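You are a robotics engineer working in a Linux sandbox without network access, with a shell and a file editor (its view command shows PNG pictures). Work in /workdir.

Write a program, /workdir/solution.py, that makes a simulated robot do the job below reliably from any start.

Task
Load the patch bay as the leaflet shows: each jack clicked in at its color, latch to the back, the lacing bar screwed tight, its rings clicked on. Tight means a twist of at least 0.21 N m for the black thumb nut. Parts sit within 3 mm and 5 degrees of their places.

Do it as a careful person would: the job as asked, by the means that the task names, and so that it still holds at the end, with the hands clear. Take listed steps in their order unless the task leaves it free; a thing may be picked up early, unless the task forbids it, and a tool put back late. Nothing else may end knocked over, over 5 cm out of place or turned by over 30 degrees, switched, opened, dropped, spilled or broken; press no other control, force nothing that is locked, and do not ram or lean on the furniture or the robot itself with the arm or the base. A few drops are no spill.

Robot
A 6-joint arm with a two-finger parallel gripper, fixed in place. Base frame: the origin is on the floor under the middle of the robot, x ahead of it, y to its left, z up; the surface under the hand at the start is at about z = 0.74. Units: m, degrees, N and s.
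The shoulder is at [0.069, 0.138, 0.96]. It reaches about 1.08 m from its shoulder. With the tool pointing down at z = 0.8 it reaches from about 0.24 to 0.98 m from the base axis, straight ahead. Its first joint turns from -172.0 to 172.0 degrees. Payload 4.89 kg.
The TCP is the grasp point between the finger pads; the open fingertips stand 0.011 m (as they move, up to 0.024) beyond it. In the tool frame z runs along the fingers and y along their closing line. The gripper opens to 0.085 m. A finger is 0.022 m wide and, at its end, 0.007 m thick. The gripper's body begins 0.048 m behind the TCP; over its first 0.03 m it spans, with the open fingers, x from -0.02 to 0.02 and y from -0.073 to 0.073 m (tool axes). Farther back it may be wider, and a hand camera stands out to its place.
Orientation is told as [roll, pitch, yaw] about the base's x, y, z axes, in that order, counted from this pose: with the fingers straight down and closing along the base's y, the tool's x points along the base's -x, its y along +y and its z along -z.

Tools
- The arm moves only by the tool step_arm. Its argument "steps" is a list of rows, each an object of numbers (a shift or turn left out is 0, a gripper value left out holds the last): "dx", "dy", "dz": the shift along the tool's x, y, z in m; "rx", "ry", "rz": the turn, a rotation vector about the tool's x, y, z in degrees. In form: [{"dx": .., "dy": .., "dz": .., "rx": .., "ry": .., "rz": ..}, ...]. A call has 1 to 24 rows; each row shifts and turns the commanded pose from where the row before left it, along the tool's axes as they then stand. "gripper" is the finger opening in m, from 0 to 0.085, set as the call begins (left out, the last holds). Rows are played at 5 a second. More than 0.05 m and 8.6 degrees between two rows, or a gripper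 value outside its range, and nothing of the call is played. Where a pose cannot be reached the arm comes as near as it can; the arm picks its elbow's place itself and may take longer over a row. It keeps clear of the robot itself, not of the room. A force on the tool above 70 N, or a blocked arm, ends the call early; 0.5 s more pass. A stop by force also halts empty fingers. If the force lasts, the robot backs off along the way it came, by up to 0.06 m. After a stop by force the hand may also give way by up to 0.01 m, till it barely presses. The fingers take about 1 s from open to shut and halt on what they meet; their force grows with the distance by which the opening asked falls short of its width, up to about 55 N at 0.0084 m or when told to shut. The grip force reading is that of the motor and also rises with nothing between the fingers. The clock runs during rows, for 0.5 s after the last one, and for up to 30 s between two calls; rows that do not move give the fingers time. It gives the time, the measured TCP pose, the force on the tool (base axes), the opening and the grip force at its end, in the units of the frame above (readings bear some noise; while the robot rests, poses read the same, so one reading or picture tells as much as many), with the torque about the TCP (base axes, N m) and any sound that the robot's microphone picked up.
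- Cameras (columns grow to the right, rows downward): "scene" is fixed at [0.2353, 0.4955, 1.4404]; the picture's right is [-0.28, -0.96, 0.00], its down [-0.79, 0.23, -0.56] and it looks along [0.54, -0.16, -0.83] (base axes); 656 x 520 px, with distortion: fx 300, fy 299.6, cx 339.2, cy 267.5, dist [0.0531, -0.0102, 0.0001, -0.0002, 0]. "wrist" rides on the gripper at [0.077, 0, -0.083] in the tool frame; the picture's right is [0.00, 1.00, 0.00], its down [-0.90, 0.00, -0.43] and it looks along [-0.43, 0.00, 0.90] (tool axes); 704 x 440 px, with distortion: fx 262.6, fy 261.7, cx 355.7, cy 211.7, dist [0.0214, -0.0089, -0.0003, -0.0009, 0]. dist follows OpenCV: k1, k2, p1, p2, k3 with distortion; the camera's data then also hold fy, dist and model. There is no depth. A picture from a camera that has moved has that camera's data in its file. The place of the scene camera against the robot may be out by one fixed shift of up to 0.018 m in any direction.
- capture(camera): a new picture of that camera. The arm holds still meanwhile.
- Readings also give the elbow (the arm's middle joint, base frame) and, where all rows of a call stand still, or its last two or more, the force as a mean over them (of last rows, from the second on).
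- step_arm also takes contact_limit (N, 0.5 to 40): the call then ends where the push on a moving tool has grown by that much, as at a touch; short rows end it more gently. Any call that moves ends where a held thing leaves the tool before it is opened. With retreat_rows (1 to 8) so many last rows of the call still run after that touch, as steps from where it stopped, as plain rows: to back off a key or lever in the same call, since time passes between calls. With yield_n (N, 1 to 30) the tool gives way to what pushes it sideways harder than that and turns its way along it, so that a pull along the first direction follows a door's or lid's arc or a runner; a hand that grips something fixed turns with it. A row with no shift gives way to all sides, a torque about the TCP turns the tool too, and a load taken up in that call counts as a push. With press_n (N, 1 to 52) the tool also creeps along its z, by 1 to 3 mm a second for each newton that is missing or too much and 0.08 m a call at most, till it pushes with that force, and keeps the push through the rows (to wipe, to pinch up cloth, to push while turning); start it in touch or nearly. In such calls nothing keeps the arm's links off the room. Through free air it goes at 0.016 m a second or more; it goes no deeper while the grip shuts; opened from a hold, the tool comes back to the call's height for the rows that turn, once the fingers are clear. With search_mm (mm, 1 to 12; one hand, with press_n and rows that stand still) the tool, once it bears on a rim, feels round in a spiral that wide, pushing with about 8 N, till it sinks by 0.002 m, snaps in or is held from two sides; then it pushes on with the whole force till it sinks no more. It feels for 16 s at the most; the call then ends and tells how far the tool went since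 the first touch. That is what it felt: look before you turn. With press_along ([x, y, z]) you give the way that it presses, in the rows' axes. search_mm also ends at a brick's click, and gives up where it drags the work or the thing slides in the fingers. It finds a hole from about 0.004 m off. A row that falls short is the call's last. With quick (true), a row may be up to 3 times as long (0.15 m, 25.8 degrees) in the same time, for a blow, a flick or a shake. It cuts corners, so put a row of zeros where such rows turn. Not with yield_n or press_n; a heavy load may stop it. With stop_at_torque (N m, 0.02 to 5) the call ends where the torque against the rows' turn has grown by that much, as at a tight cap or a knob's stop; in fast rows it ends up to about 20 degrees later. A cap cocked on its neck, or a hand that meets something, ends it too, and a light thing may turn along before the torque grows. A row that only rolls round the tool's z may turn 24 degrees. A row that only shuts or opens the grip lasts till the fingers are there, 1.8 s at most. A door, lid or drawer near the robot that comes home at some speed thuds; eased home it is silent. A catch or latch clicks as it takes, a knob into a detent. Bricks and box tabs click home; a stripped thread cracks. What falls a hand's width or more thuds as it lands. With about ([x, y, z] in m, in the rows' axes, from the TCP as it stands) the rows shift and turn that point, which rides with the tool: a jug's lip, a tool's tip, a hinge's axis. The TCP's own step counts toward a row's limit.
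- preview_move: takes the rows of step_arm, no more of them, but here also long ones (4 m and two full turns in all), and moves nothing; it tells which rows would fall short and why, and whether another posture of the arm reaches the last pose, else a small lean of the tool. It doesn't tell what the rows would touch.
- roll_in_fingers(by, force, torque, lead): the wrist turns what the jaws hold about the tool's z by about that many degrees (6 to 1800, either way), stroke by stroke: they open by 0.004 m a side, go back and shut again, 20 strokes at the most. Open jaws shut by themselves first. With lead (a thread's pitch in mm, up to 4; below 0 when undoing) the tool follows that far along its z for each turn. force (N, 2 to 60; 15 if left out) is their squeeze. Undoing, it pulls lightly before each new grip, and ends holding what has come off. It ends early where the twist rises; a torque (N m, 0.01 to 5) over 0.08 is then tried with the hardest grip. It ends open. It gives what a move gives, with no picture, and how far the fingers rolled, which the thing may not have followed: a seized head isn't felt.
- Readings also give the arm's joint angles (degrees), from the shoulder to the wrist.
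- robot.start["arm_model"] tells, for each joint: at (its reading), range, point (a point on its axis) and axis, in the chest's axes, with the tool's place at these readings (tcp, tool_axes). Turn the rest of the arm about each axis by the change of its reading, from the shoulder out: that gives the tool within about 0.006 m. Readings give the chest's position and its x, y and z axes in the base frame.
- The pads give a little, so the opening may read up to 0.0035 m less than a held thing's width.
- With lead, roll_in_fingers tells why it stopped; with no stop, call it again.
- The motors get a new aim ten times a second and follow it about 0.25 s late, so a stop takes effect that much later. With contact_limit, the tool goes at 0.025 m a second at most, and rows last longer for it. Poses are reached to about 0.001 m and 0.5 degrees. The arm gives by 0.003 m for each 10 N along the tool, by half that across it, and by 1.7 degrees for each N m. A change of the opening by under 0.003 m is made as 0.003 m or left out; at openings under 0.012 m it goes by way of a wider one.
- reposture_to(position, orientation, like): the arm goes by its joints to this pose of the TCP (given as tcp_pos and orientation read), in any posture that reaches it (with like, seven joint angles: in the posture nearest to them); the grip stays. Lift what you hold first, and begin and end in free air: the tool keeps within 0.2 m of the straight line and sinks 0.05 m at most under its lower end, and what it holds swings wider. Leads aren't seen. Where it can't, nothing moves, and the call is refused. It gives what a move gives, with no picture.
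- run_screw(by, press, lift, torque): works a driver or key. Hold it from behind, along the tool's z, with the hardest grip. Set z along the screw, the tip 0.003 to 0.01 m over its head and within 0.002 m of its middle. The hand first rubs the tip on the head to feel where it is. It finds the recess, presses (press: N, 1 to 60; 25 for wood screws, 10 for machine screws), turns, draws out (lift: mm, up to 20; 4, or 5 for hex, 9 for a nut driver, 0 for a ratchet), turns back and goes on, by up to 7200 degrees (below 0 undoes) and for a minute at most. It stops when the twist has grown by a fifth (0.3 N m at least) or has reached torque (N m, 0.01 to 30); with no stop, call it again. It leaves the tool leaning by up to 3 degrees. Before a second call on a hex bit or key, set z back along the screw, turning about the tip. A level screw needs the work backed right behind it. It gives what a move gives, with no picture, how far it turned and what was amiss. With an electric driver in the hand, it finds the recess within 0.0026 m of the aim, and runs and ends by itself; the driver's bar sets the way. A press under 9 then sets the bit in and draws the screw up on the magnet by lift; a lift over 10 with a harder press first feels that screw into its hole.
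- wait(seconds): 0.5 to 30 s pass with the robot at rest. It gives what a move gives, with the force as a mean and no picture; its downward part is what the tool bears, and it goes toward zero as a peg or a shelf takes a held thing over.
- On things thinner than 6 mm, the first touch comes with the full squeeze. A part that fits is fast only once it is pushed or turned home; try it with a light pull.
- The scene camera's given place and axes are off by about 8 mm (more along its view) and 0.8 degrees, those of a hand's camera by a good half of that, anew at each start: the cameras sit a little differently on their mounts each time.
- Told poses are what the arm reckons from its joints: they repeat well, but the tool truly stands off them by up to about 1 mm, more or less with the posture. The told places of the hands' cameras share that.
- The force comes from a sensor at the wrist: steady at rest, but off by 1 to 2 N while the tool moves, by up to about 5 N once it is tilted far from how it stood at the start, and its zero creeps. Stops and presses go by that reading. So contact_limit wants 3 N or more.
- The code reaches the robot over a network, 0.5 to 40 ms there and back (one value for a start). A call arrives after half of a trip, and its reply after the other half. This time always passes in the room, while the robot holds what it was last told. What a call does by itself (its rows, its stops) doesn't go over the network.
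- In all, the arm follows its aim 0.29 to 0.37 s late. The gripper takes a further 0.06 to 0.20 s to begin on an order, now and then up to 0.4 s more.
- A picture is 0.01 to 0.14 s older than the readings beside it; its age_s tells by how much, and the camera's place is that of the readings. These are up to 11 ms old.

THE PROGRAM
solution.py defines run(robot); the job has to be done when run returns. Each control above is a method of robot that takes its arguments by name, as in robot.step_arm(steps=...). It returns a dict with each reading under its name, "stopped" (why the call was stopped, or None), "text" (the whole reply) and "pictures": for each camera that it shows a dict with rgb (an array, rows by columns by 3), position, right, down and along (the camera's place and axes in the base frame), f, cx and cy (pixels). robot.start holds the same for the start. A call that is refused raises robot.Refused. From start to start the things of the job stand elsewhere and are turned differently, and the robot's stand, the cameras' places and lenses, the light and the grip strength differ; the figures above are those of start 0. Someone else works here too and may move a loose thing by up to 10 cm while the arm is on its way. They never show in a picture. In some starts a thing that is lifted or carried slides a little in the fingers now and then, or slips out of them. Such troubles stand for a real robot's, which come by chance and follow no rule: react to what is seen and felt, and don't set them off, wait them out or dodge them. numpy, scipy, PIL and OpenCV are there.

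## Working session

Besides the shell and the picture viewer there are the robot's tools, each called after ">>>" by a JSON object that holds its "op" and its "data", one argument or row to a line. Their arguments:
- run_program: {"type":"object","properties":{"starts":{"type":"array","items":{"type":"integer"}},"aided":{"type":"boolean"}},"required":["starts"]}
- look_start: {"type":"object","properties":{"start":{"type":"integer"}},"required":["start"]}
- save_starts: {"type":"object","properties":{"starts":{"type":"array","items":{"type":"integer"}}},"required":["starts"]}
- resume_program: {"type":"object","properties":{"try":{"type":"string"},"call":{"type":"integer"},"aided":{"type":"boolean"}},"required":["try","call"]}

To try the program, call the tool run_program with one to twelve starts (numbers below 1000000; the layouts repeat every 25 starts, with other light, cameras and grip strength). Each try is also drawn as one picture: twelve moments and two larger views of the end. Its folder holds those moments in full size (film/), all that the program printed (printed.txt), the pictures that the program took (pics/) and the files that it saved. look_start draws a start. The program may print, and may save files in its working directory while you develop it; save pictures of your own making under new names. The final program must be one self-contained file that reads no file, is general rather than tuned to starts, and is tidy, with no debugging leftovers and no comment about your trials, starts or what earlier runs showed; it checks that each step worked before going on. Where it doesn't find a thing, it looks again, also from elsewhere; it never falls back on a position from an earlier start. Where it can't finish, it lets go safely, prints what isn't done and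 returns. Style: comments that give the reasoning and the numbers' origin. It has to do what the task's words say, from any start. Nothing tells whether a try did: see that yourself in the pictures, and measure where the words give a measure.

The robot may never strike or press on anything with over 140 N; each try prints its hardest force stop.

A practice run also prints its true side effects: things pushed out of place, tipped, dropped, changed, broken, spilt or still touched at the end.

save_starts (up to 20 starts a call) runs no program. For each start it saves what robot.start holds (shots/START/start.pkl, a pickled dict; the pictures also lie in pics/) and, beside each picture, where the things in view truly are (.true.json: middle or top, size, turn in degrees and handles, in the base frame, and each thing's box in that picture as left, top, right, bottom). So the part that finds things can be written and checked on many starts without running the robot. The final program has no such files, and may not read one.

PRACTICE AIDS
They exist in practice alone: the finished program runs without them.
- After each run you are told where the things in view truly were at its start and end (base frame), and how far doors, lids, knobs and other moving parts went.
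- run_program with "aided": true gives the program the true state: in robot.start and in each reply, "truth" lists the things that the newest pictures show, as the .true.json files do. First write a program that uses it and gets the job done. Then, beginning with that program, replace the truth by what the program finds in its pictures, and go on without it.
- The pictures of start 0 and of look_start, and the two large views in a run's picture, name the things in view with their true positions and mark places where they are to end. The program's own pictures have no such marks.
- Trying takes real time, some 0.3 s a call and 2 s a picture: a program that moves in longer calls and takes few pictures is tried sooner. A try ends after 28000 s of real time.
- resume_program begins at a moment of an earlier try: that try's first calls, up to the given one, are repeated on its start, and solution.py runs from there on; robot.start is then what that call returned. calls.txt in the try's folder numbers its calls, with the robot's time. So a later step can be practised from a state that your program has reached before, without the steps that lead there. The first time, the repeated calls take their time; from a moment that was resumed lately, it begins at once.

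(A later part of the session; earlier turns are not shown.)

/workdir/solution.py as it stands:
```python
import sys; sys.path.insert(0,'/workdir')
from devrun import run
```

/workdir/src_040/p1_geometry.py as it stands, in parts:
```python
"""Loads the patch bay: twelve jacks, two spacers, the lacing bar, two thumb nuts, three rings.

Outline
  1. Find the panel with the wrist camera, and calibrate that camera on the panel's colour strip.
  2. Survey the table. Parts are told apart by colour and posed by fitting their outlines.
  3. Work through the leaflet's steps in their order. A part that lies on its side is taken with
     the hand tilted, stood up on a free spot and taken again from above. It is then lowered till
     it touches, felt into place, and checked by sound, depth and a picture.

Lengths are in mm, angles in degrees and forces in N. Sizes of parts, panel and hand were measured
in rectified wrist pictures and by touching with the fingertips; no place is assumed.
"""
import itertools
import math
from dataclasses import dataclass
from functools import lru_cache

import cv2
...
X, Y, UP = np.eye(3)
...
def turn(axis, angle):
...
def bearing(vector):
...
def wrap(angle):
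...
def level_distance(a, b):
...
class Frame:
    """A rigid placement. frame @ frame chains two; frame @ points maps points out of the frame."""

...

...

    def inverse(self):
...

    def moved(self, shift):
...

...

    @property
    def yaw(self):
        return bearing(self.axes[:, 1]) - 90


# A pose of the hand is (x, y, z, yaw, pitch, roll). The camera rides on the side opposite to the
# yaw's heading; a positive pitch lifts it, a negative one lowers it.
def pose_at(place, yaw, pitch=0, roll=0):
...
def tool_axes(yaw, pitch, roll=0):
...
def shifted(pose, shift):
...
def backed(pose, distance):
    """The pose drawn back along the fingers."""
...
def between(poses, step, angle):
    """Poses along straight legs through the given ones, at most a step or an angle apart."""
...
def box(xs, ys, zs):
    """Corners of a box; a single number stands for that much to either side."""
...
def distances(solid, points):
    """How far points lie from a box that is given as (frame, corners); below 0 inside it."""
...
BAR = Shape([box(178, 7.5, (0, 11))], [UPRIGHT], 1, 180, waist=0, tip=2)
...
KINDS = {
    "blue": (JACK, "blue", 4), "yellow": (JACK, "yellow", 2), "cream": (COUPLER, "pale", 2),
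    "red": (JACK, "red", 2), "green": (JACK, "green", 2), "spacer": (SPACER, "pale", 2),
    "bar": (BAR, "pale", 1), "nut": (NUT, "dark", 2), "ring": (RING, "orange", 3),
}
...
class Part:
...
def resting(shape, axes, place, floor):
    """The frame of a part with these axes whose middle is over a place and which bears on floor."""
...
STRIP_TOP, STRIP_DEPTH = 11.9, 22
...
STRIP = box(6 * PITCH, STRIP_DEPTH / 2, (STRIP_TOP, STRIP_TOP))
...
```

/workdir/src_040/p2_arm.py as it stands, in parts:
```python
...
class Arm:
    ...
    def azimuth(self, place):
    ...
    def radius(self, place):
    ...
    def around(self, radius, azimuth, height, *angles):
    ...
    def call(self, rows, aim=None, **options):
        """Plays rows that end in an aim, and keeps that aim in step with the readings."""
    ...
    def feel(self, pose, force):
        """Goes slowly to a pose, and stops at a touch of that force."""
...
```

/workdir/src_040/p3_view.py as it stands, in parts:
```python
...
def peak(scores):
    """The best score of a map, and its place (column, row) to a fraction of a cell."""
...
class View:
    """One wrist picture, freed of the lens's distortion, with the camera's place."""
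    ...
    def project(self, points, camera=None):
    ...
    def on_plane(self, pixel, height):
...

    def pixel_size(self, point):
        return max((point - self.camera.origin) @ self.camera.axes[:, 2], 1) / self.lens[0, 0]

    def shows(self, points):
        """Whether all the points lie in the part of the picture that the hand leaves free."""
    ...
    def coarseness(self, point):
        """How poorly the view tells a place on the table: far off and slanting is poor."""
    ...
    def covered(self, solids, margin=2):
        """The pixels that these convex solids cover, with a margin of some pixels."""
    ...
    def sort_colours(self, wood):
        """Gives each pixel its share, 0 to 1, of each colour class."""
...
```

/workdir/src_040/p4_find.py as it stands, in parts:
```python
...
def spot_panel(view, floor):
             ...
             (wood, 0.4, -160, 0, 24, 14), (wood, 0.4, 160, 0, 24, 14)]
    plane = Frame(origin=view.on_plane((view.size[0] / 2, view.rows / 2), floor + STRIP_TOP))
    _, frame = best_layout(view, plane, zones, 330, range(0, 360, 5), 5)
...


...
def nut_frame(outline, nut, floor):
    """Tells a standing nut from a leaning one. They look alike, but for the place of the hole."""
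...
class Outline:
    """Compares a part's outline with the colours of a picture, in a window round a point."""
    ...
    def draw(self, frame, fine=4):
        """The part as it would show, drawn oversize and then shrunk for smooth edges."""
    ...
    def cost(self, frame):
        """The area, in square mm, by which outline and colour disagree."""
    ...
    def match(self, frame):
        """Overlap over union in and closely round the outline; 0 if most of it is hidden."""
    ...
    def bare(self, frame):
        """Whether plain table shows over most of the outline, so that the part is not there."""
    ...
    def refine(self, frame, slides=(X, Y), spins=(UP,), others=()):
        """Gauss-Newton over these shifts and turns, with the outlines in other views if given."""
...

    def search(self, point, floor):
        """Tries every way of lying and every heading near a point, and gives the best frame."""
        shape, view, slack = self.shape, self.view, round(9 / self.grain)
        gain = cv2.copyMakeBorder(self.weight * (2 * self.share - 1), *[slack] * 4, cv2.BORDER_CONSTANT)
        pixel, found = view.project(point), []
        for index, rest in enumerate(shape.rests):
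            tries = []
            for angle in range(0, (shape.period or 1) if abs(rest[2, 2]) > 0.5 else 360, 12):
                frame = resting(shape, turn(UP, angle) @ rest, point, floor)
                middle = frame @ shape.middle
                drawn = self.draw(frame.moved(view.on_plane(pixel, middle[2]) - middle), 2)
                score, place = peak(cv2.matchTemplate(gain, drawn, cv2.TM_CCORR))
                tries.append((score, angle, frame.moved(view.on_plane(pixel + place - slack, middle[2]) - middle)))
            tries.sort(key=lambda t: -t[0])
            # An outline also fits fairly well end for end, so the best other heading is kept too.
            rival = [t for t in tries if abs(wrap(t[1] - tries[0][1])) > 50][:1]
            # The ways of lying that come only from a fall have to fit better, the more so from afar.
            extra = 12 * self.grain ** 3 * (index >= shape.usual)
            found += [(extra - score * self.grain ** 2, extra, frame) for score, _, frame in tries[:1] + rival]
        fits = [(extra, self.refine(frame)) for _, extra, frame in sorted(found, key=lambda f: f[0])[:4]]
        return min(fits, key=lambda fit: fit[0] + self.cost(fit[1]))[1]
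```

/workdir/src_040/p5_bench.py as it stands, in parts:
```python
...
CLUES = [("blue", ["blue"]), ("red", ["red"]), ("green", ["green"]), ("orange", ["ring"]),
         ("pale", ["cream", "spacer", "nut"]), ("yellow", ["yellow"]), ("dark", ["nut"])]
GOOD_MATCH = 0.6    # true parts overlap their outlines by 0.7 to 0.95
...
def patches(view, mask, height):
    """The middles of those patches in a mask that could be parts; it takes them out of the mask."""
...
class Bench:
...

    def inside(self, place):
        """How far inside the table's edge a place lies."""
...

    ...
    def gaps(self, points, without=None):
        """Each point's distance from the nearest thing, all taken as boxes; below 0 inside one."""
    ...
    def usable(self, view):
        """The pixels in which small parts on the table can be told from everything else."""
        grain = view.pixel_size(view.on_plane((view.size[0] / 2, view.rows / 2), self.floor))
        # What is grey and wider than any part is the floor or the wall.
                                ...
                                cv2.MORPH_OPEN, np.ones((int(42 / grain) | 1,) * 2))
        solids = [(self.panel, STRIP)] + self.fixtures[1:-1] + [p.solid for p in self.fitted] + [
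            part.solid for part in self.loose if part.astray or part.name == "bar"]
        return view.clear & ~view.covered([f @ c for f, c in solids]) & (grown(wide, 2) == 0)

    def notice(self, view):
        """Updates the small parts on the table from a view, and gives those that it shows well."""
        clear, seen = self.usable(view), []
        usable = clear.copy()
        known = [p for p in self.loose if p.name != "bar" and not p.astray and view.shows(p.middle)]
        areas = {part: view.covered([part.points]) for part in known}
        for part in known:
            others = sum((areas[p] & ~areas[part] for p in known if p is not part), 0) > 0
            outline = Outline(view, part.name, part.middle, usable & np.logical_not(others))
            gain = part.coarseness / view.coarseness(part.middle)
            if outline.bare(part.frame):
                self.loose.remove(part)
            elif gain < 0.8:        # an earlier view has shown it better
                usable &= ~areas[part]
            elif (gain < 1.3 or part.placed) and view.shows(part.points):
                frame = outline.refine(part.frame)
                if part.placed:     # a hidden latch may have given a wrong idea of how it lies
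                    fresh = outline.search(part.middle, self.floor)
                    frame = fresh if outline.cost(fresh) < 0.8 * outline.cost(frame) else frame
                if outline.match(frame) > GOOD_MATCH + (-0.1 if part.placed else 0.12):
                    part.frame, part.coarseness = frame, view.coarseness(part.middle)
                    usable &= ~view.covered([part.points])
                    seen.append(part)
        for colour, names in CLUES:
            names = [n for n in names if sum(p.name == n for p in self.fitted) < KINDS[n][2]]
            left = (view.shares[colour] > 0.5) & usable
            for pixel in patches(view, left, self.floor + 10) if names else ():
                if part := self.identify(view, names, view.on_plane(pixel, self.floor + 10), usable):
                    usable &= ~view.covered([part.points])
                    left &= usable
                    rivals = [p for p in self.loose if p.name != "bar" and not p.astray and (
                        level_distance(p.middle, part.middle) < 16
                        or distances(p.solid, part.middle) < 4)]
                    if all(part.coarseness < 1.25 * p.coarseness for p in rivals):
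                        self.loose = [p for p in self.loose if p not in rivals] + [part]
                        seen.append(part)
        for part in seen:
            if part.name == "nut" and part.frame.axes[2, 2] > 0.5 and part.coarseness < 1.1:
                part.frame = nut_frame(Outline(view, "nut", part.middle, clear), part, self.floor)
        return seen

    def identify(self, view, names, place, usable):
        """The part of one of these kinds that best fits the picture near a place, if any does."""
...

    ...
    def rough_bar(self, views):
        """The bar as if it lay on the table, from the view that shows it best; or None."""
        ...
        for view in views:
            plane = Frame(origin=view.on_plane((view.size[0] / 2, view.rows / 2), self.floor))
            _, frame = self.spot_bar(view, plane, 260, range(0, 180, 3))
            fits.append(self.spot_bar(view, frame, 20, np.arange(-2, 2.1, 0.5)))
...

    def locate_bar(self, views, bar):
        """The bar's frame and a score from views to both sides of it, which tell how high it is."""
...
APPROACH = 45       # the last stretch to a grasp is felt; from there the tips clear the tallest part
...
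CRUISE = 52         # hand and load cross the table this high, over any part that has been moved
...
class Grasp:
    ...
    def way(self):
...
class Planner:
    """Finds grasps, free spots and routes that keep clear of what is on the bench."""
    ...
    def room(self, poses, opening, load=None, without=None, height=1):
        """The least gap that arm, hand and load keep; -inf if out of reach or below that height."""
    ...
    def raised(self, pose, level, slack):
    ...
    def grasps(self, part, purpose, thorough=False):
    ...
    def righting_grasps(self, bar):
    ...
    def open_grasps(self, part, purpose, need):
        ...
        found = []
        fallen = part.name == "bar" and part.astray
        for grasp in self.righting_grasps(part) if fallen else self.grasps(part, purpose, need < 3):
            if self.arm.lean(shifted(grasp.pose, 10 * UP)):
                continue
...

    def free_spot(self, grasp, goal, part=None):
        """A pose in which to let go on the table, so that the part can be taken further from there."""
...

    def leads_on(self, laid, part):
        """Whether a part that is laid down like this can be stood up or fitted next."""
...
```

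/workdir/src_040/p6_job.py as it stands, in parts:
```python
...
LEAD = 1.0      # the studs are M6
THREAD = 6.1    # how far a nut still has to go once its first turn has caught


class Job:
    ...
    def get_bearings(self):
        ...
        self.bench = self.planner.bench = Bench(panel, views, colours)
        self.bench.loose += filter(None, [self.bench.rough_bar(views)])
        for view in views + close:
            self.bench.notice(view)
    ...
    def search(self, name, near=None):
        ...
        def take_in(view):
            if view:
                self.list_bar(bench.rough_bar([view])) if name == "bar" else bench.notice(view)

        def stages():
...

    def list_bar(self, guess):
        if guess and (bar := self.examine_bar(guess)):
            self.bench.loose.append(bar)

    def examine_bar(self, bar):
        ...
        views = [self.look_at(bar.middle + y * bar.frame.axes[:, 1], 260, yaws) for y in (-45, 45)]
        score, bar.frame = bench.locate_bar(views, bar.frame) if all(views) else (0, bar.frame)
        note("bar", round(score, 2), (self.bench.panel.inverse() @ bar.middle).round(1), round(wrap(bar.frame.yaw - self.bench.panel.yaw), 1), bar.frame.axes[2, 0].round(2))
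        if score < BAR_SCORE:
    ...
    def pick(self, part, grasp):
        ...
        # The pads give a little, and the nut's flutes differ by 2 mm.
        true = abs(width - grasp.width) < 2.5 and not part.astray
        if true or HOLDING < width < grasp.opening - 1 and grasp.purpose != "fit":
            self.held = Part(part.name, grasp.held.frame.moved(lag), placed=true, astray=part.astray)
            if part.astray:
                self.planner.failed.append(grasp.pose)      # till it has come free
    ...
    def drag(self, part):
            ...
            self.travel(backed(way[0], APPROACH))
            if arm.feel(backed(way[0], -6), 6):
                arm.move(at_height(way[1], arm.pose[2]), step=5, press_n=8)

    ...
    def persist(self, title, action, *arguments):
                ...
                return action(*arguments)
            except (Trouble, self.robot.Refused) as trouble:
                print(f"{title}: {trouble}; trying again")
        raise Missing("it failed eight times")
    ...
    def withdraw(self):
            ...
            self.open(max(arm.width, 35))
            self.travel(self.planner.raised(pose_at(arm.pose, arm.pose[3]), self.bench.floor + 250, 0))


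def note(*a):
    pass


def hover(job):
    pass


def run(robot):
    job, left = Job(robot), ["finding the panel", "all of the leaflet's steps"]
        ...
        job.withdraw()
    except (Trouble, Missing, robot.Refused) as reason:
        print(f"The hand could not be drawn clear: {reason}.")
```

View /workdir/v/a.png

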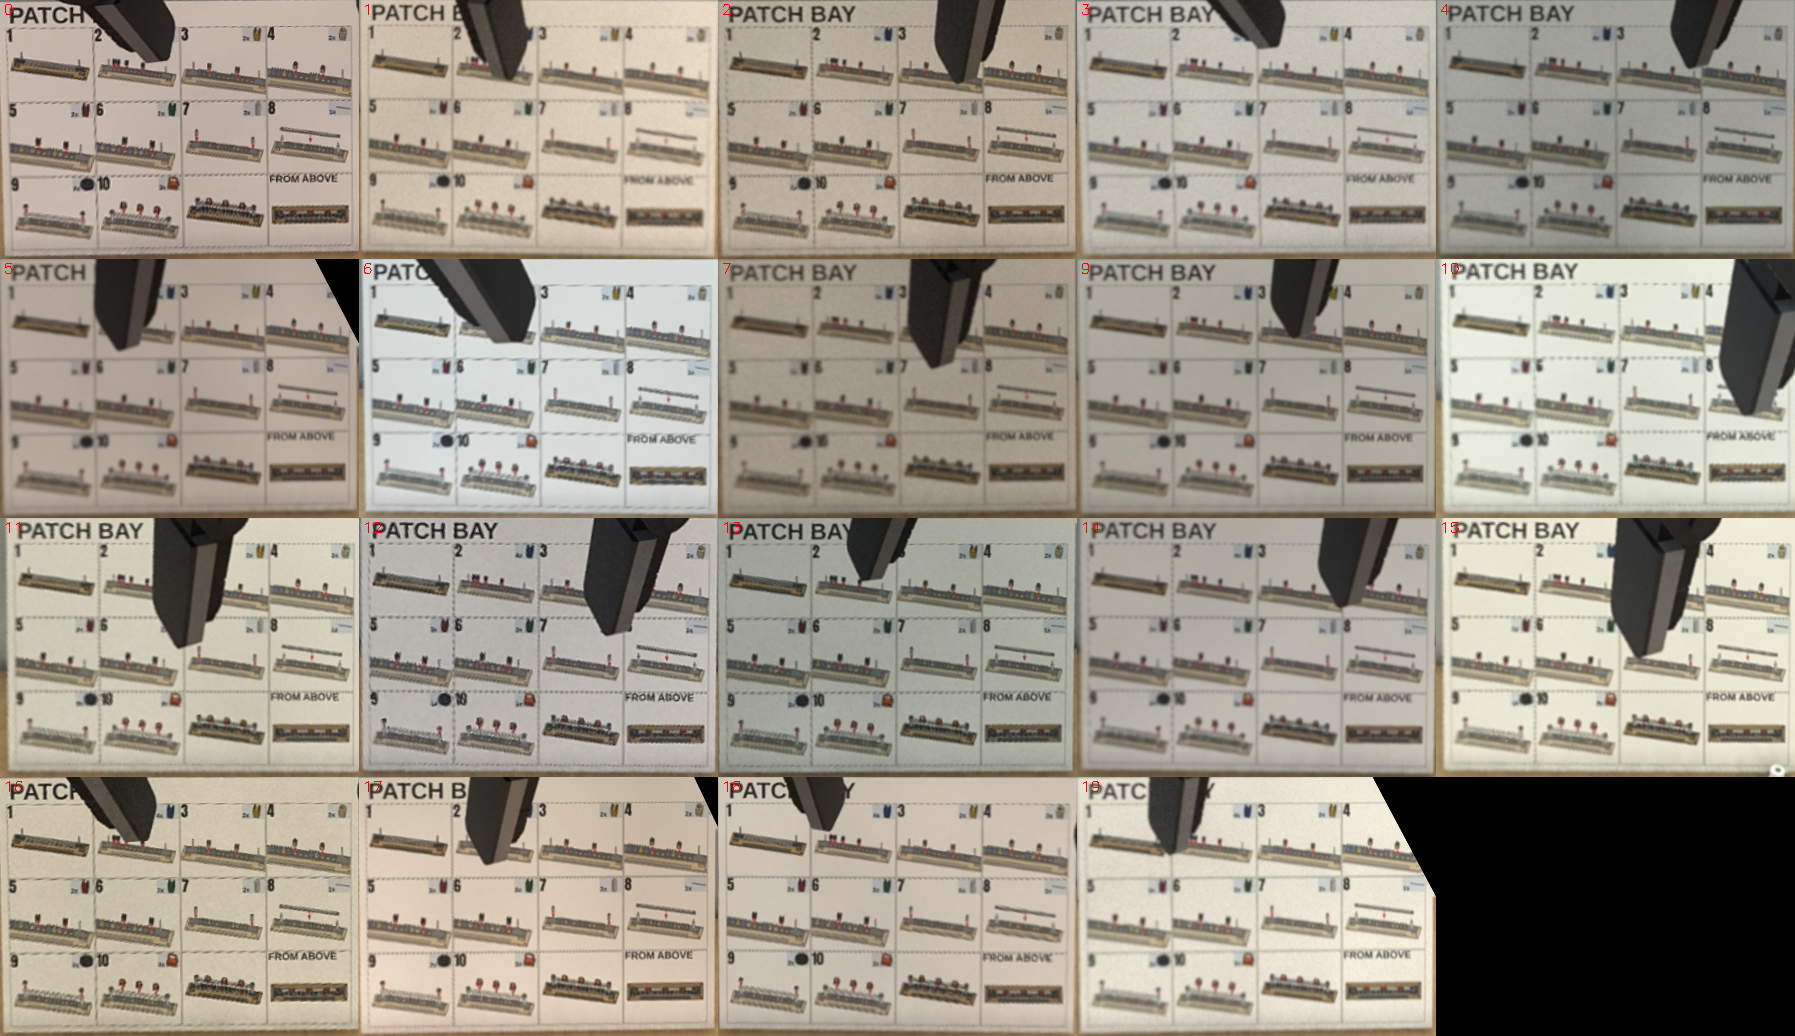

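```bash
cd /workdir; for f in src/p*.py; do awk -v f=$(basename $f) 'length>100 && !/note\(/ {print f":"NR":"length": "$0}' $f; done; python -m pyflakes --version; python -m pycodestyle --version; python -m black --version
```

```text
p2_arm.py:42:105:         self.camera = self.aim.inverse() @ (1000 * np.array(self.reply["pictures"]["wrist"]["position"]))
p2_arm.py:87:104:         return [self.around(*p) for p in np.linspace(*ends, 2 + int(abs(ends[0][1] - ends[1][1]) / 20))]
p2_arm.py:162:102:         roll, pitch, yaw = Rotation.from_matrix(self.aim.axes @ tool_axes(0, 0)).as_euler("xyz", True)
p2_arm.py:176:101:         """Turns clockwise about the fingers, sinking by a thread's lead. Tells whether it jammed."""
p2_arm.py:179:102:         self.call([{"rz": angle / count, "dz": lead * angle / count / 360e3}] * count, end, **options)
p3_view.py:39:105:             place[k] += (line[i - 1] - line[i + 1]) / (2 * (line[i - 1] + line[i + 1]) - 4 * best - 1e-9)
p3_view.py:68:101:         clear[:self.rows] = 1       # the rows above the fingertips, and the slot between the fingers
p3_view.py:111:102:         pixels = self.project(frame @ np.dstack([*np.meshgrid(xs, ys), np.zeros((len(ys), len(xs)))]))
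p4_find.py:70:102:         if score > 0.8 and np.abs(place - slack).max() < slack and view.shows(plane @ box(13, 10, 0)):
p4_find.py:104:106:         points = [frame @ (np.outer(m[:, 0] * (1 + values[10] / 150), X) + STRIP_TOP * UP) for m in marks]
p4_find.py:296:104:         gain = cv2.copyMakeBorder(self.weight * (2 * self.share - 1), *[slack] * 4, cv2.BORDER_CONSTANT)
p4_find.py:305:115:                 tries.append((score, angle, frame.moved(view.on_plane(pixel + place - slack, middle[2]) - middle)))
p4_find.py:309:101:             # The ways of lying that come only from a fall have to fit better, the more so from afar.
p4_find.py:311:111:             found += [(extra - score * self.grain ** 2, extra, frame) for score, _, frame in tries[:1] + rival]
p4_find.py:312:105:         fits = [(extra, self.refine(frame)) for _, extra, frame in sorted(found, key=lambda f: f[0])[:4]]
p5_bench.py:104:101:                 if part := self.identify(view, names, view.on_plane(pixel, self.floor + 10), usable):
p5_bench.py:150:102:         size = 10 / view.pixel_size(view.on_plane((view.size[0] / 2, view.rows / 2), self.floor + 30))
p5_bench.py:213:101: APPROACH = 45       # the last stretch to a grasp is felt; from there the tips clear the tallest part
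p5_bench.py:275:103:                 if self.room(between([across[0], *across], 20, 6), opening, load, height=CRUISE) > 14 \
p5_bench.py:278:112:                     up, down = (3 * int(np.abs(end - pose).max() > 1) for pose, end in zip((start, goal), ends))
p5_bench.py:343:104:             yield Grasp("stand", pose, width, held, -math.degrees(math.asin(along)), 45 * round(across))
p5_bench.py:377:103:         """A pose in which to let go on the table, so that the part can be taken further from there."""
p5_bench.py:379:112:         spots = bench.panel @ np.array([(x, y, 10) for x in range(-700, 701, 20) for y in range(-400, 301, 20)])
p5_bench.py:381:118:         costs = [(level_distance(spot, grasp.pose) + 0.5 * level_distance(spot, goal.origin) - 4 * min(gap, 65), spot)
p5_bench.py:389:102:                 laid = Part(held.name, resting(held.shape, axes @ held.frame.axes, spot, bench.floor))
p5_bench.py:424:101:                 grasp.end = self.fitting(grasp.held, goal, grasp.pose[3]) if grasp.purpose == "fit" \
p6_job.py:223:103:         bar.frame = Frame(turn(UP, bearing(holes[1] - holes[0])), np.mean(holes, 0) - BAR.high[2] * UP)
p6_job.py:235:104:         held.frame = ways[np.argmin(np.multiply(costs, (1, 1.1, 1.3, 1.3)))]    # the first is likeliest
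p6_job.py:265:101:             self.held = Part(part.name, grasp.held.frame.moved(lag), placed=true, astray=part.astray)
p6_job.py:420:101:             for force in (38, 50):      # push fits need up to 45 N; that is safe once it has entered
p6_job.py:425:101:             if self.over(pose) < entry - 3 if clicked else self.over(pose) < 2 and self.holds_fast():
p6_job.py:534:103:             self.travel(self.planner.raised(pose_at(arm.pose, arm.pose[3]), self.bench.floor + 250, 0))
python3.13: No module named pyflakes
python3.13: No module named pycodestyle
python3.13: No module named black
```

```bash
cd /workdir; cat > e.py <<'E'
from sub import *
swap('p1_geometry.py','"""Loads the patch bay','import itertools','''"""Loads the patch bay: twelve jacks, two spacers, the lacing bar, two thumb nuts, three rings.

Outline
  1. Find the panel with the wrist camera, calibrate that camera on the panel's colour strip, and
     read from the strip which jack goes into which port.
  2. Survey the table. Parts are told apart by colour and posed by fitting their outlines.
  3. Work through the leaflet's steps in their order. Each part is looked at closely just before
     it is taken. One that lies on its side is taken with the hand tilted, stood up on a free spot
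     and taken again from above. It is then lowered till it touches, and felt into place.
  4. A step counts as done by its own evidence: the click and the depth of a jack or ring, the
     depth of a spacer or the bar, the twist of a nut. Otherwise the hand gets clear, looks for
     the part again, on the panel too, and has another go.

Lengths are in mm, angles in degrees and forces in N. The sizes of parts, panel and hand are as
they measure in rectified wrist pictures and under the fingertips; no place is assumed.
"""
''')
sub('p2_arm.py',
('''        self.camera = self.aim.inverse() @ (1000 * np.array(self.reply["pictures"]["wrist"]["position"]))
''','''        camera = 1000 * np.array(self.reply["pictures"]["wrist"]["position"])
        self.camera = self.aim.inverse() @ camera
'''),
('''        return [self.around(*p) for p in np.linspace(*ends, 2 + int(abs(ends[0][1] - ends[1][1]) / 20))]
''','''        count = 2 + int(abs(ends[0][1] - ends[1][1]) / 20)
        return [self.around(*polar) for polar in np.linspace(*ends, count)]
'''),
('''        roll, pitch, yaw = Rotation.from_matrix(self.aim.axes @ tool_axes(0, 0)).as_euler("xyz", True)
''','''        rotation = Rotation.from_matrix(self.aim.axes @ tool_axes(0, 0))
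        roll, pitch, yaw = rotation.as_euler("xyz", degrees=True)
'''),
('''"""Turns clockwise about the fingers, sinking by a thread's lead. Tells whether it jammed."""''','''"""Turns clockwise about the fingers, sinking by a thread's lead. Tells if it jammed."""'''),
('''        self.call([{"rz": angle / count, "dz": lead * angle / count / 360e3}] * count, end, **options)
''','''        row = {"rz": angle / count, "dz": lead * angle / count / 360e3}
        self.call([row] * count, end, **options)
'''))
sub('p3_view.py',
('''            place[k] += (line[i - 1] - line[i + 1]) / (2 * (line[i - 1] + line[i + 1]) - 4 * best - 1e-9)
''','''            before, after = line[i - 1], line[i + 1]
            place[k] += (before - after) / (2 * (before + after) - 4 * best - 1e-9)
'''),
("clear[:self.rows] = 1       # the rows above the fingertips, and the slot between the fingers","clear[:self.rows] = 1       # the rows above the fingertips, and the slot between them"),
('''        pixels = self.project(frame @ np.dstack([*np.meshgrid(xs, ys), np.zeros((len(ys), len(xs)))]))
        return cv2.remap(np.float32(image), np.float32(np.clip(pixels, -9, 9999)), None,
                         cv2.INTER_LINEAR)
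''','''        grid = np.dstack([*np.meshgrid(xs, ys), np.zeros((len(ys), len(xs)))])
        pixels = np.float32(np.clip(self.project(frame @ grid), -9, 9999))
        return cv2.remap(np.float32(image), pixels, None, cv2.INTER_LINEAR)
'''),
('''    def pixel_size(self, point):''','''    def centre(self, height):
        """The place at a height that shows in the middle of the rows above the fingertips."""
        return self.on_plane((self.size[0] / 2, self.rows / 2), height)

    def pixel_size(self, point):'''))
sub('p4_find.py',
("view.on_plane((view.size[0] / 2, view.rows / 2), floor + STRIP_TOP)","view.centre(floor + STRIP_TOP)"),
('''        if score > 0.8 and np.abs(place - slack).max() < slack and view.shows(plane @ box(13, 10, 0)):
''','''        within = np.abs(place - slack).max() < slack
        if score > 0.8 and within and view.shows(plane @ box(13, 10, 0)):
'''),
('''        points = [frame @ (np.outer(m[:, 0] * (1 + values[10] / 150), X) + STRIP_TOP * UP) for m in marks]
''','''        along = (1 + values[10] / 150) * X
        points = [frame @ (np.outer(m[:, 0], along) + STRIP_TOP * UP) for m in marks]
'''))
swap('p4_find.py','    def search(self, point, floor):',None,'''    def search(self, point, floor):
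        """Tries every way of lying and every heading near a point, and gives the best frame."""
        shape, view, slack = self.shape, self.view, round(9 / self.grain)
        gain = cv2.copyMakeBorder(self.weight * (2 * self.share - 1), *[slack] * 4,
                                  cv2.BORDER_CONSTANT)

        def slid(axes):     # gives the area gained, and the frame where that is greatest
            frame, pixel = resting(shape, axes, point, floor), view.project(point)
            middle = frame @ shape.middle
            drawn = self.draw(frame.moved(view.on_plane(pixel, middle[2]) - middle), 2)
            score, place = peak(cv2.matchTemplate(gain, drawn, cv2.TM_CCORR))
            shift = view.on_plane(pixel + place - slack, middle[2]) - middle
            return score * self.grain ** 2, frame.moved(shift)

        found = []
        for index, rest in enumerate(shape.rests):
            angles = range(0, (shape.period or 1) if abs(rest[2, 2]) > 0.5 else 360, 12)
            tries = sorted(((*slid(turn(UP, angle) @ rest), angle) for angle in angles),
                           key=lambda t: -t[0])
            # An outline also fits fairly well end for end, so the best other heading is kept too.
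            rival = [t for t in tries if abs(wrap(t[2] - tries[0][2])) > 50][:1]
            # Ways of lying that come only from a fall have to fit better, the more so from afar.
            extra = 12 * self.grain ** 3 * (index >= shape.usual)
            found += [(extra - area, extra, frame) for area, frame, _ in tries[:1] + rival]
        found.sort(key=lambda fit: fit[0])
        fits = [(extra, self.refine(frame)) for _, extra, frame in found[:4]]
        return min(fits, key=lambda fit: fit[0] + self.cost(fit[1]))[1]
''')
swap('p5_bench.py','    def notice(self, view):','    def identify(','''    def notice(self, view):
        """Updates the small parts on the table from a view, and gives those that it shows well."""
        usable = self.usable(view)
        unclaimed = usable.copy()
        seen = [*self.confirmed(view, unclaimed), *self.discovered(view, unclaimed)]
        for part in seen:
            if part.name == "nut" and part.frame.axes[2, 2] > 0.5 and part.coarseness < 1.1:
                part.frame = nut_frame(Outline(view, "nut", part.middle, usable), part, self.floor)
        return seen

    def confirmed(self, view, unclaimed):
        """The listed parts that still show in their places. It strikes off those that have gone."""
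        known = [part for part in self.small if view.shows(part.middle)]
        areas = {part: view.covered([part.points]) for part in known}
        for part in known:
            others = sum((areas[p] & ~areas[part] for p in known if p is not part), 0) > 0
            outline = Outline(view, part.name, part.middle, unclaimed & np.logical_not(others))
            gain = part.coarseness / view.coarseness(part.middle)
            if outline.bare(part.frame):
                self.loose.remove(part)
            elif gain < 0.8:        # an earlier view has shown it better
                unclaimed &= ~areas[part]
            elif (gain < 1.3 or part.placed) and view.shows(part.points):
                frame = outline.refine(part.frame)
                if part.placed:     # a hidden latch may have given a wrong idea of how it lies
                    fresh = outline.search(part.middle, self.floor)
                    frame = fresh if outline.cost(fresh) < 0.8 * outline.cost(frame) else frame
                if outline.match(frame) > GOOD_MATCH + (-0.1 if part.placed else 0.12):
                    part.frame, part.coarseness = frame, view.coarseness(part.middle)
                    unclaimed &= ~view.covered([part.points])
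                    yield part

    def discovered(self, view, unclaimed):
        """The parts in the rest of a view. Each takes the place of a poorer sighting of itself."""
        for colour, names in CLUES:
            names = [n for n in names if sum(p.name == n for p in self.fitted) < KINDS[n][2]]
            left = (view.shares[colour] > 0.5) & unclaimed
            for pixel in patches(view, left, self.floor + 10) if names else ():
                place = view.on_plane(pixel, self.floor + 10)
                if part := self.identify(view, names, place, unclaimed):
                    unclaimed &= ~view.covered([part.points])
                    left &= unclaimed
                    rivals = [p for p in self.small if level_distance(p.middle, part.middle) < 16
                              or distances(p.solid, part.middle) < 4]
                    if all(part.coarseness < 1.25 * p.coarseness for p in rivals):
                        self.loose = [p for p in self.loose if p not in rivals] + [part]
                        yield part

''')
sub('p5_bench.py',
('''    def inside(self, place):''','''    @property
    def small(self):
        """The loose parts that lie flat on the table and are found by their outlines."""
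        return [part for part in self.loose if part.name != "bar" and not part.astray]

    def inside(self, place):'''),
("view.pixel_size(view.on_plane((view.size[0] / 2, view.rows / 2), self.floor))","view.pixel_size(view.centre(self.floor))"),
('''        solids = [(self.panel, STRIP)] + self.fixtures[1:-1] + [p.solid for p in self.fitted] + [
            part.solid for part in self.loose if part.astray or part.name == "bar"]
''','''        solids = [(self.panel, STRIP), *self.fixtures[1:-1]]
        solids += [part.solid for part in self.fitted + self.loose if part not in self.small]
'''),
("view.pixel_size(view.on_plane((view.size[0] / 2, view.rows / 2), self.floor + 30))","view.pixel_size(view.centre(self.floor + 30))"),
('''            plane = Frame(origin=view.on_plane((view.size[0] / 2, view.rows / 2), self.floor))
''','''            plane = Frame(origin=view.centre(self.floor))
'''),
("APPROACH = 45       # the last stretch to a grasp is felt; from there the tips clear the tallest part","APPROACH = 45       # the last stretch to a grasp is felt; above it the tips clear the tallest part"),
('''                if self.room(between([across[0], *across], 20, 6), opening, load, height=CRUISE) > 14 \\
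                        and all(self.room(climb, opening, load) > max(need, 3) for climb in climbs):
                    # The arm follows late and would cut the corners, so it dwells in them.
                    up, down = (3 * int(np.abs(end - pose).max() > 1) for pose, end in zip((start, goal), ends))
''','''                crossing = between([across[0], *across], 20, 6)
                if self.room(crossing, opening, load, height=CRUISE) > 14 \\
                        and all(self.room(climb, opening, load) > max(need, 3) for climb in climbs):
                    # The arm follows late and would cut the corners, so it dwells in them.
                    up, down = (3 * int(np.abs(end - pose).max() > 1)
                                for pose, end in zip((start, goal), ends))
'''),
('''            yield Grasp("stand", pose, width, held, -math.degrees(math.asin(along)), 45 * round(across))
''','''            tilt = -math.degrees(math.asin(along))
            yield Grasp("stand", pose, width, held, tilt, bank=45 * round(across))
'''),
('''        fallen = part.name == "bar" and part.astray
        for grasp in self.righting_grasps(part) if fallen else self.grasps(part, purpose, need < 3):
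''','''        fallen = part.name == "bar" and part.astray
        for grasp in self.righting_grasps(part) if fallen else self.grasps(part, purpose, need < 3):
'''),
('''                grasp.end = self.fitting(grasp.held, goal, grasp.pose[3]) if grasp.purpose == "fit" \\
                    else self.free_spot(grasp, goal, part)
''','''                if grasp.purpose == "fit":
                    grasp.end = self.fitting(grasp.held, goal, grasp.pose[3])
                else:
                    grasp.end = self.free_spot(grasp, goal, part)
'''))
swap('p5_bench.py','    def free_spot(','    def leads_on(','''    def spots(self, grasp, goal, part):
        """Free places on the table, well within reach; the roomy ones on the part's way first."""
        bench, costs = self.bench, []
        grid = itertools.product(range(-700, 701, 20), range(-400, 301, 20), (10,))
        spots = bench.panel @ list(grid)
        for spot, gap in zip(spots, bench.gaps(spots, without=part)):
            away = level_distance(spot, grasp.pose)
            if gap > 40 and 420 < self.arm.radius(spot) < 820 and bench.inside(spot) > 60 \\
                    and (grasp.purpose == "stand" or away > 60):
                costs.append((away + level_distance(spot, goal.origin) / 2 - 4 * min(gap, 65), spot))
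        return [spot for _, spot in sorted(costs, key=lambda cost: cost[0])]

    def free_spot(self, grasp, goal, part=None):
        """A pose in which to let go on the table, such that the part can be taken on from there."""
        bench, held, opening = self.bench, grasp.held, grasp.width + 12
        for spot in self.spots(grasp, goal, part)[:300:3]:
            yaws = self.arm.azimuth(spot) - 10 + np.arange(-150, 151, 30)
            for yaw in sorted(yaws, key=lambda yaw: abs(yaw - grasp.pose[3])):
                axes = tool_axes(yaw, grasp.tilt, grasp.bank)
                frame = resting(held.shape, axes @ held.frame.axes, spot, bench.floor)
                # A rolled hand's lower finger opens down on to the table; it feels the last 5 mm.
                place = frame.origin - axes @ held.frame.origin + 5 * bool(grasp.bank) * UP
                pose = pose_at(place, yaw, grasp.tilt, grasp.bank)
                if self.room([pose, shifted(pose, 40 * UP)], opening, held, part) > 12 \\
                        and self.room([backed(pose, APPROACH)], opening, None, part) > 12 \\
                        and min(map(bench.inside, frame @ held.shape.corners)) > 10 \\
                        and (grasp.bank or self.leads_on(Part(held.name, frame), part)):
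                    return pose
        return None

''')
sub('p5_bench.py',('''                costs.append((away + level_distance(spot, goal.origin) / 2 - 4 * min(gap, 65), spot))
''','''                detour = away + level_distance(spot, goal.origin) / 2
                costs.append((detour - 4 * min(gap, 65), spot))
'''))
sub('p6_job.py',
('''        bar.frame = Frame(turn(UP, bearing(holes[1] - holes[0])), np.mean(holes, 0) - BAR.high[2] * UP)
''','''        axes = turn(UP, bearing(holes[1] - holes[0]))
        bar.frame = Frame(axes, np.mean(holes, axis=0) - BAR.high[2] * UP)
'''),
('''        held.frame = ways[np.argmin(np.multiply(costs, (1, 1.1, 1.3, 1.3)))]    # the first is likeliest
''','''        # The way it lay on the table is the likeliest, so the others have to fit clearly better.
        held.frame = ways[np.argmin(np.multiply(costs, (1, 1.1, 1.3, 1.3)))]
'''),
('''        true = abs(width - grasp.width) < 2.5 and not part.astray
        if true or HOLDING < width < grasp.opening - 1 and grasp.purpose != "fit":
            self.held = Part(part.name, grasp.held.frame.moved(lag), placed=true, astray=part.astray)
''','''        sound = abs(width - grasp.width) < 2.5 and not part.astray
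        if sound or HOLDING < width < grasp.opening - 1 and grasp.purpose != "fit":
            frame = grasp.held.frame.moved(lag)
            self.held = Part(part.name, frame, placed=sound, astray=part.astray)
'''),
("for force in (38, 50):      # push fits need up to 45 N; that is safe once it has entered","for force in (38, 50):      # push fits need up to 45 N, but only once they have entered"),
('''            if self.over(pose) < entry - 3 if clicked else self.over(pose) < 2 and self.holds_fast():
''','''            # Should the click go unheard, the part has to be fully down and to withstand a pull.
            gap = self.over(pose)
            if clicked and gap < entry - 3 or gap < 2 and self.holds_fast():
'''),
('''            self.travel(self.planner.raised(pose_at(arm.pose, arm.pose[3]), self.bench.floor + 250, 0))
''','''            plumb = pose_at(arm.pose, arm.pose[3])
            self.travel(self.planner.raised(plumb, self.bench.floor + 250, 0))
'''),
('''            except (Trouble, self.robot.Refused) as trouble:
''','''            except (Trouble, self.robot.Refused, *FIT_ERRORS) as trouble:
'''),
('''    except (Trouble, Missing, robot.Refused) as reason:
''','''    except (Trouble, Missing, robot.Refused, *FIT_ERRORS) as reason:
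'''),
('''THREAD = 6.1    # how far a nut still has to go once its first turn has caught
''','''THREAD = 6.1    # how far a nut still has to go once its first turn has caught
FIT_ERRORS = (ValueError, IndexError, cv2.error)    # what a fit to a useless picture can raise
'''),
("        self.bench.loose += filter(None, [self.bench.rough_bar(views)])\n","        if bar := self.bench.rough_bar(views):\n            self.bench.loose.append(bar)\n"),
('''        score, bar.frame = bench.locate_bar(views, bar.frame) if all(views) else (0, bar.frame)
''','''        if not all(views):
            return None
        score, bar.frame = bench.locate_bar(views, bar.frame)
'''),
('''    def list_bar(self, guess):
''','''    def list_bar(self, guess):
        """Lists the bar if a closer look bears out a guess at it."""
'''),
('''            if view:
                self.list_bar(bench.rough_bar([view])) if name == "bar" else bench.notice(view)
''','''            if view and name == "bar":
                self.list_bar(bench.rough_bar([view]))
            elif view:
                bench.notice(view)
'''),
('''            if arm.feel(backed(way[0], -6), 6):
''','''            if arm.feel(backed(way[0], -6), 6):     # the pads grip it better than the bench does
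'''),
)
E
python e.py && ./build.sh && cat > final.py <<'E'
# main.py without the practice hooks -> final_solution.py
import re,ast,sys
s=open('/workdir/main.py').read()
s=s.replace('def note(*a):\n    pass\n\n\ndef hover(job):\n    pass\n\n\n','')
s=''.join(l for l in s.splitlines(True) if not re.match(r'\s+(note|hover)\(',l))
tree=ast.parse(s); assert not re.search(r'\b(note|hover)\(',s)
open('/workdir/final_solution.py','w').write(s)
for i,l in enumerate(s.split('\n'),1):
    if len(l)>100 or l!=l.rstrip(): print(i,len(l),l)
words=re.findall(r'\w+',s)
for n in ast.walk(tree):
    if isinstance(n,(ast.FunctionDef,ast.ClassDef)) and words.count(n.name)<2 and n.name[0]!='_': print('unused',n.name)
for n in tree.body:
    if isinstance(n,ast.Assign):
        for t in ast.walk(n.targets[0]):
            if isinstance(t,ast.Name) and words.count(t.id)<2: print('unused',t.id)
import builtins
glob={t.id for n in tree.body if isinstance(n,ast.Assign) for t in ast.walk(n.targets[0]) if isinstance(t,ast.Name)}|{n.name for n in tree.body if hasattr(n,'name')}|{(a.asname or a.name) for n in tree.body if isinstance(n,(ast.Import,ast.ImportFrom)) for a in n.names}|set(dir(builtins))
def funcs(b):
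    for n in b:
        if isinstance(n,ast.FunctionDef): yield n
        elif isinstance(n,ast.ClassDef): yield from funcs(n.body)
for f in funcs(tree.body):
    N=[n for n in ast.walk(f) if isinstance(n,ast.Name)]
    st={n.id for n in N if isinstance(n.ctx,ast.Store)}; ld={n.id for n in N if isinstance(n.ctx,ast.Load)}
    ar={a.arg for a in ast.walk(f) if isinstance(a,ast.arg)}|{n.name for n in ast.walk(f) if isinstance(n,(ast.FunctionDef,ast.ExceptHandler))}
    if ld-st-ar-glob: print('undefined',f.name,ld-st-ar-glob)
    if st-ld-{'_'}: print('unread',f.name,st-ld)
print(s.count('\n'),'lines')
E
python final.py
```

```text
unused run
1937 lines
```

```bash
cd /workdir; cat > t34.py <<'E'
import sys,glob,pickle,numpy as np,types,subprocess
def load(d):
    m=types.ModuleType('main'); sys.modules['main']=m; exec(''.join(open(f).read() for f in sorted(glob.glob(d+'/p*.py'))),m.__dict__); return m
res=[]
for d in ('src_040','src'):
    M=load(d); out=[]
    for run in ('runs/036_start27','runs/036_start44'):
        mount,wood,b=pickle.load(open(glob.glob(run+'/K00*')[0],'rb'))['s'][:3]; b.loose=[]
        for f in sorted(glob.glob(run+'/V*.pkl'))[1:22]:
            p,t,w=pickle.load(open(f,'rb'))[:3]; v=M.View(p,t,w,mount); v.sort_colours(wood); b.notice(v)
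        out+=[(p.name,*p.middle.round(2)) for p in b.loose]
        a=M.Arm(types.SimpleNamespace(start=pickle.load(open('shots/0/start.pkl','rb')))); P=M.Planner(a,b)
        for p in b.loose[:5]:
            g=P.plan(p,b.panel@M.Frame(origin=(12,33,31)),3); out.append(g and (g.purpose,*g.pose.round(2),*g.end.round(2)))
    res.append(out)
print(len(res[0]),len(res[1]),res[0]==res[1])
E
python t34.py; cp solution.py devsol.py; cp final_solution.py solution.py
```

```text
62 62 True
```

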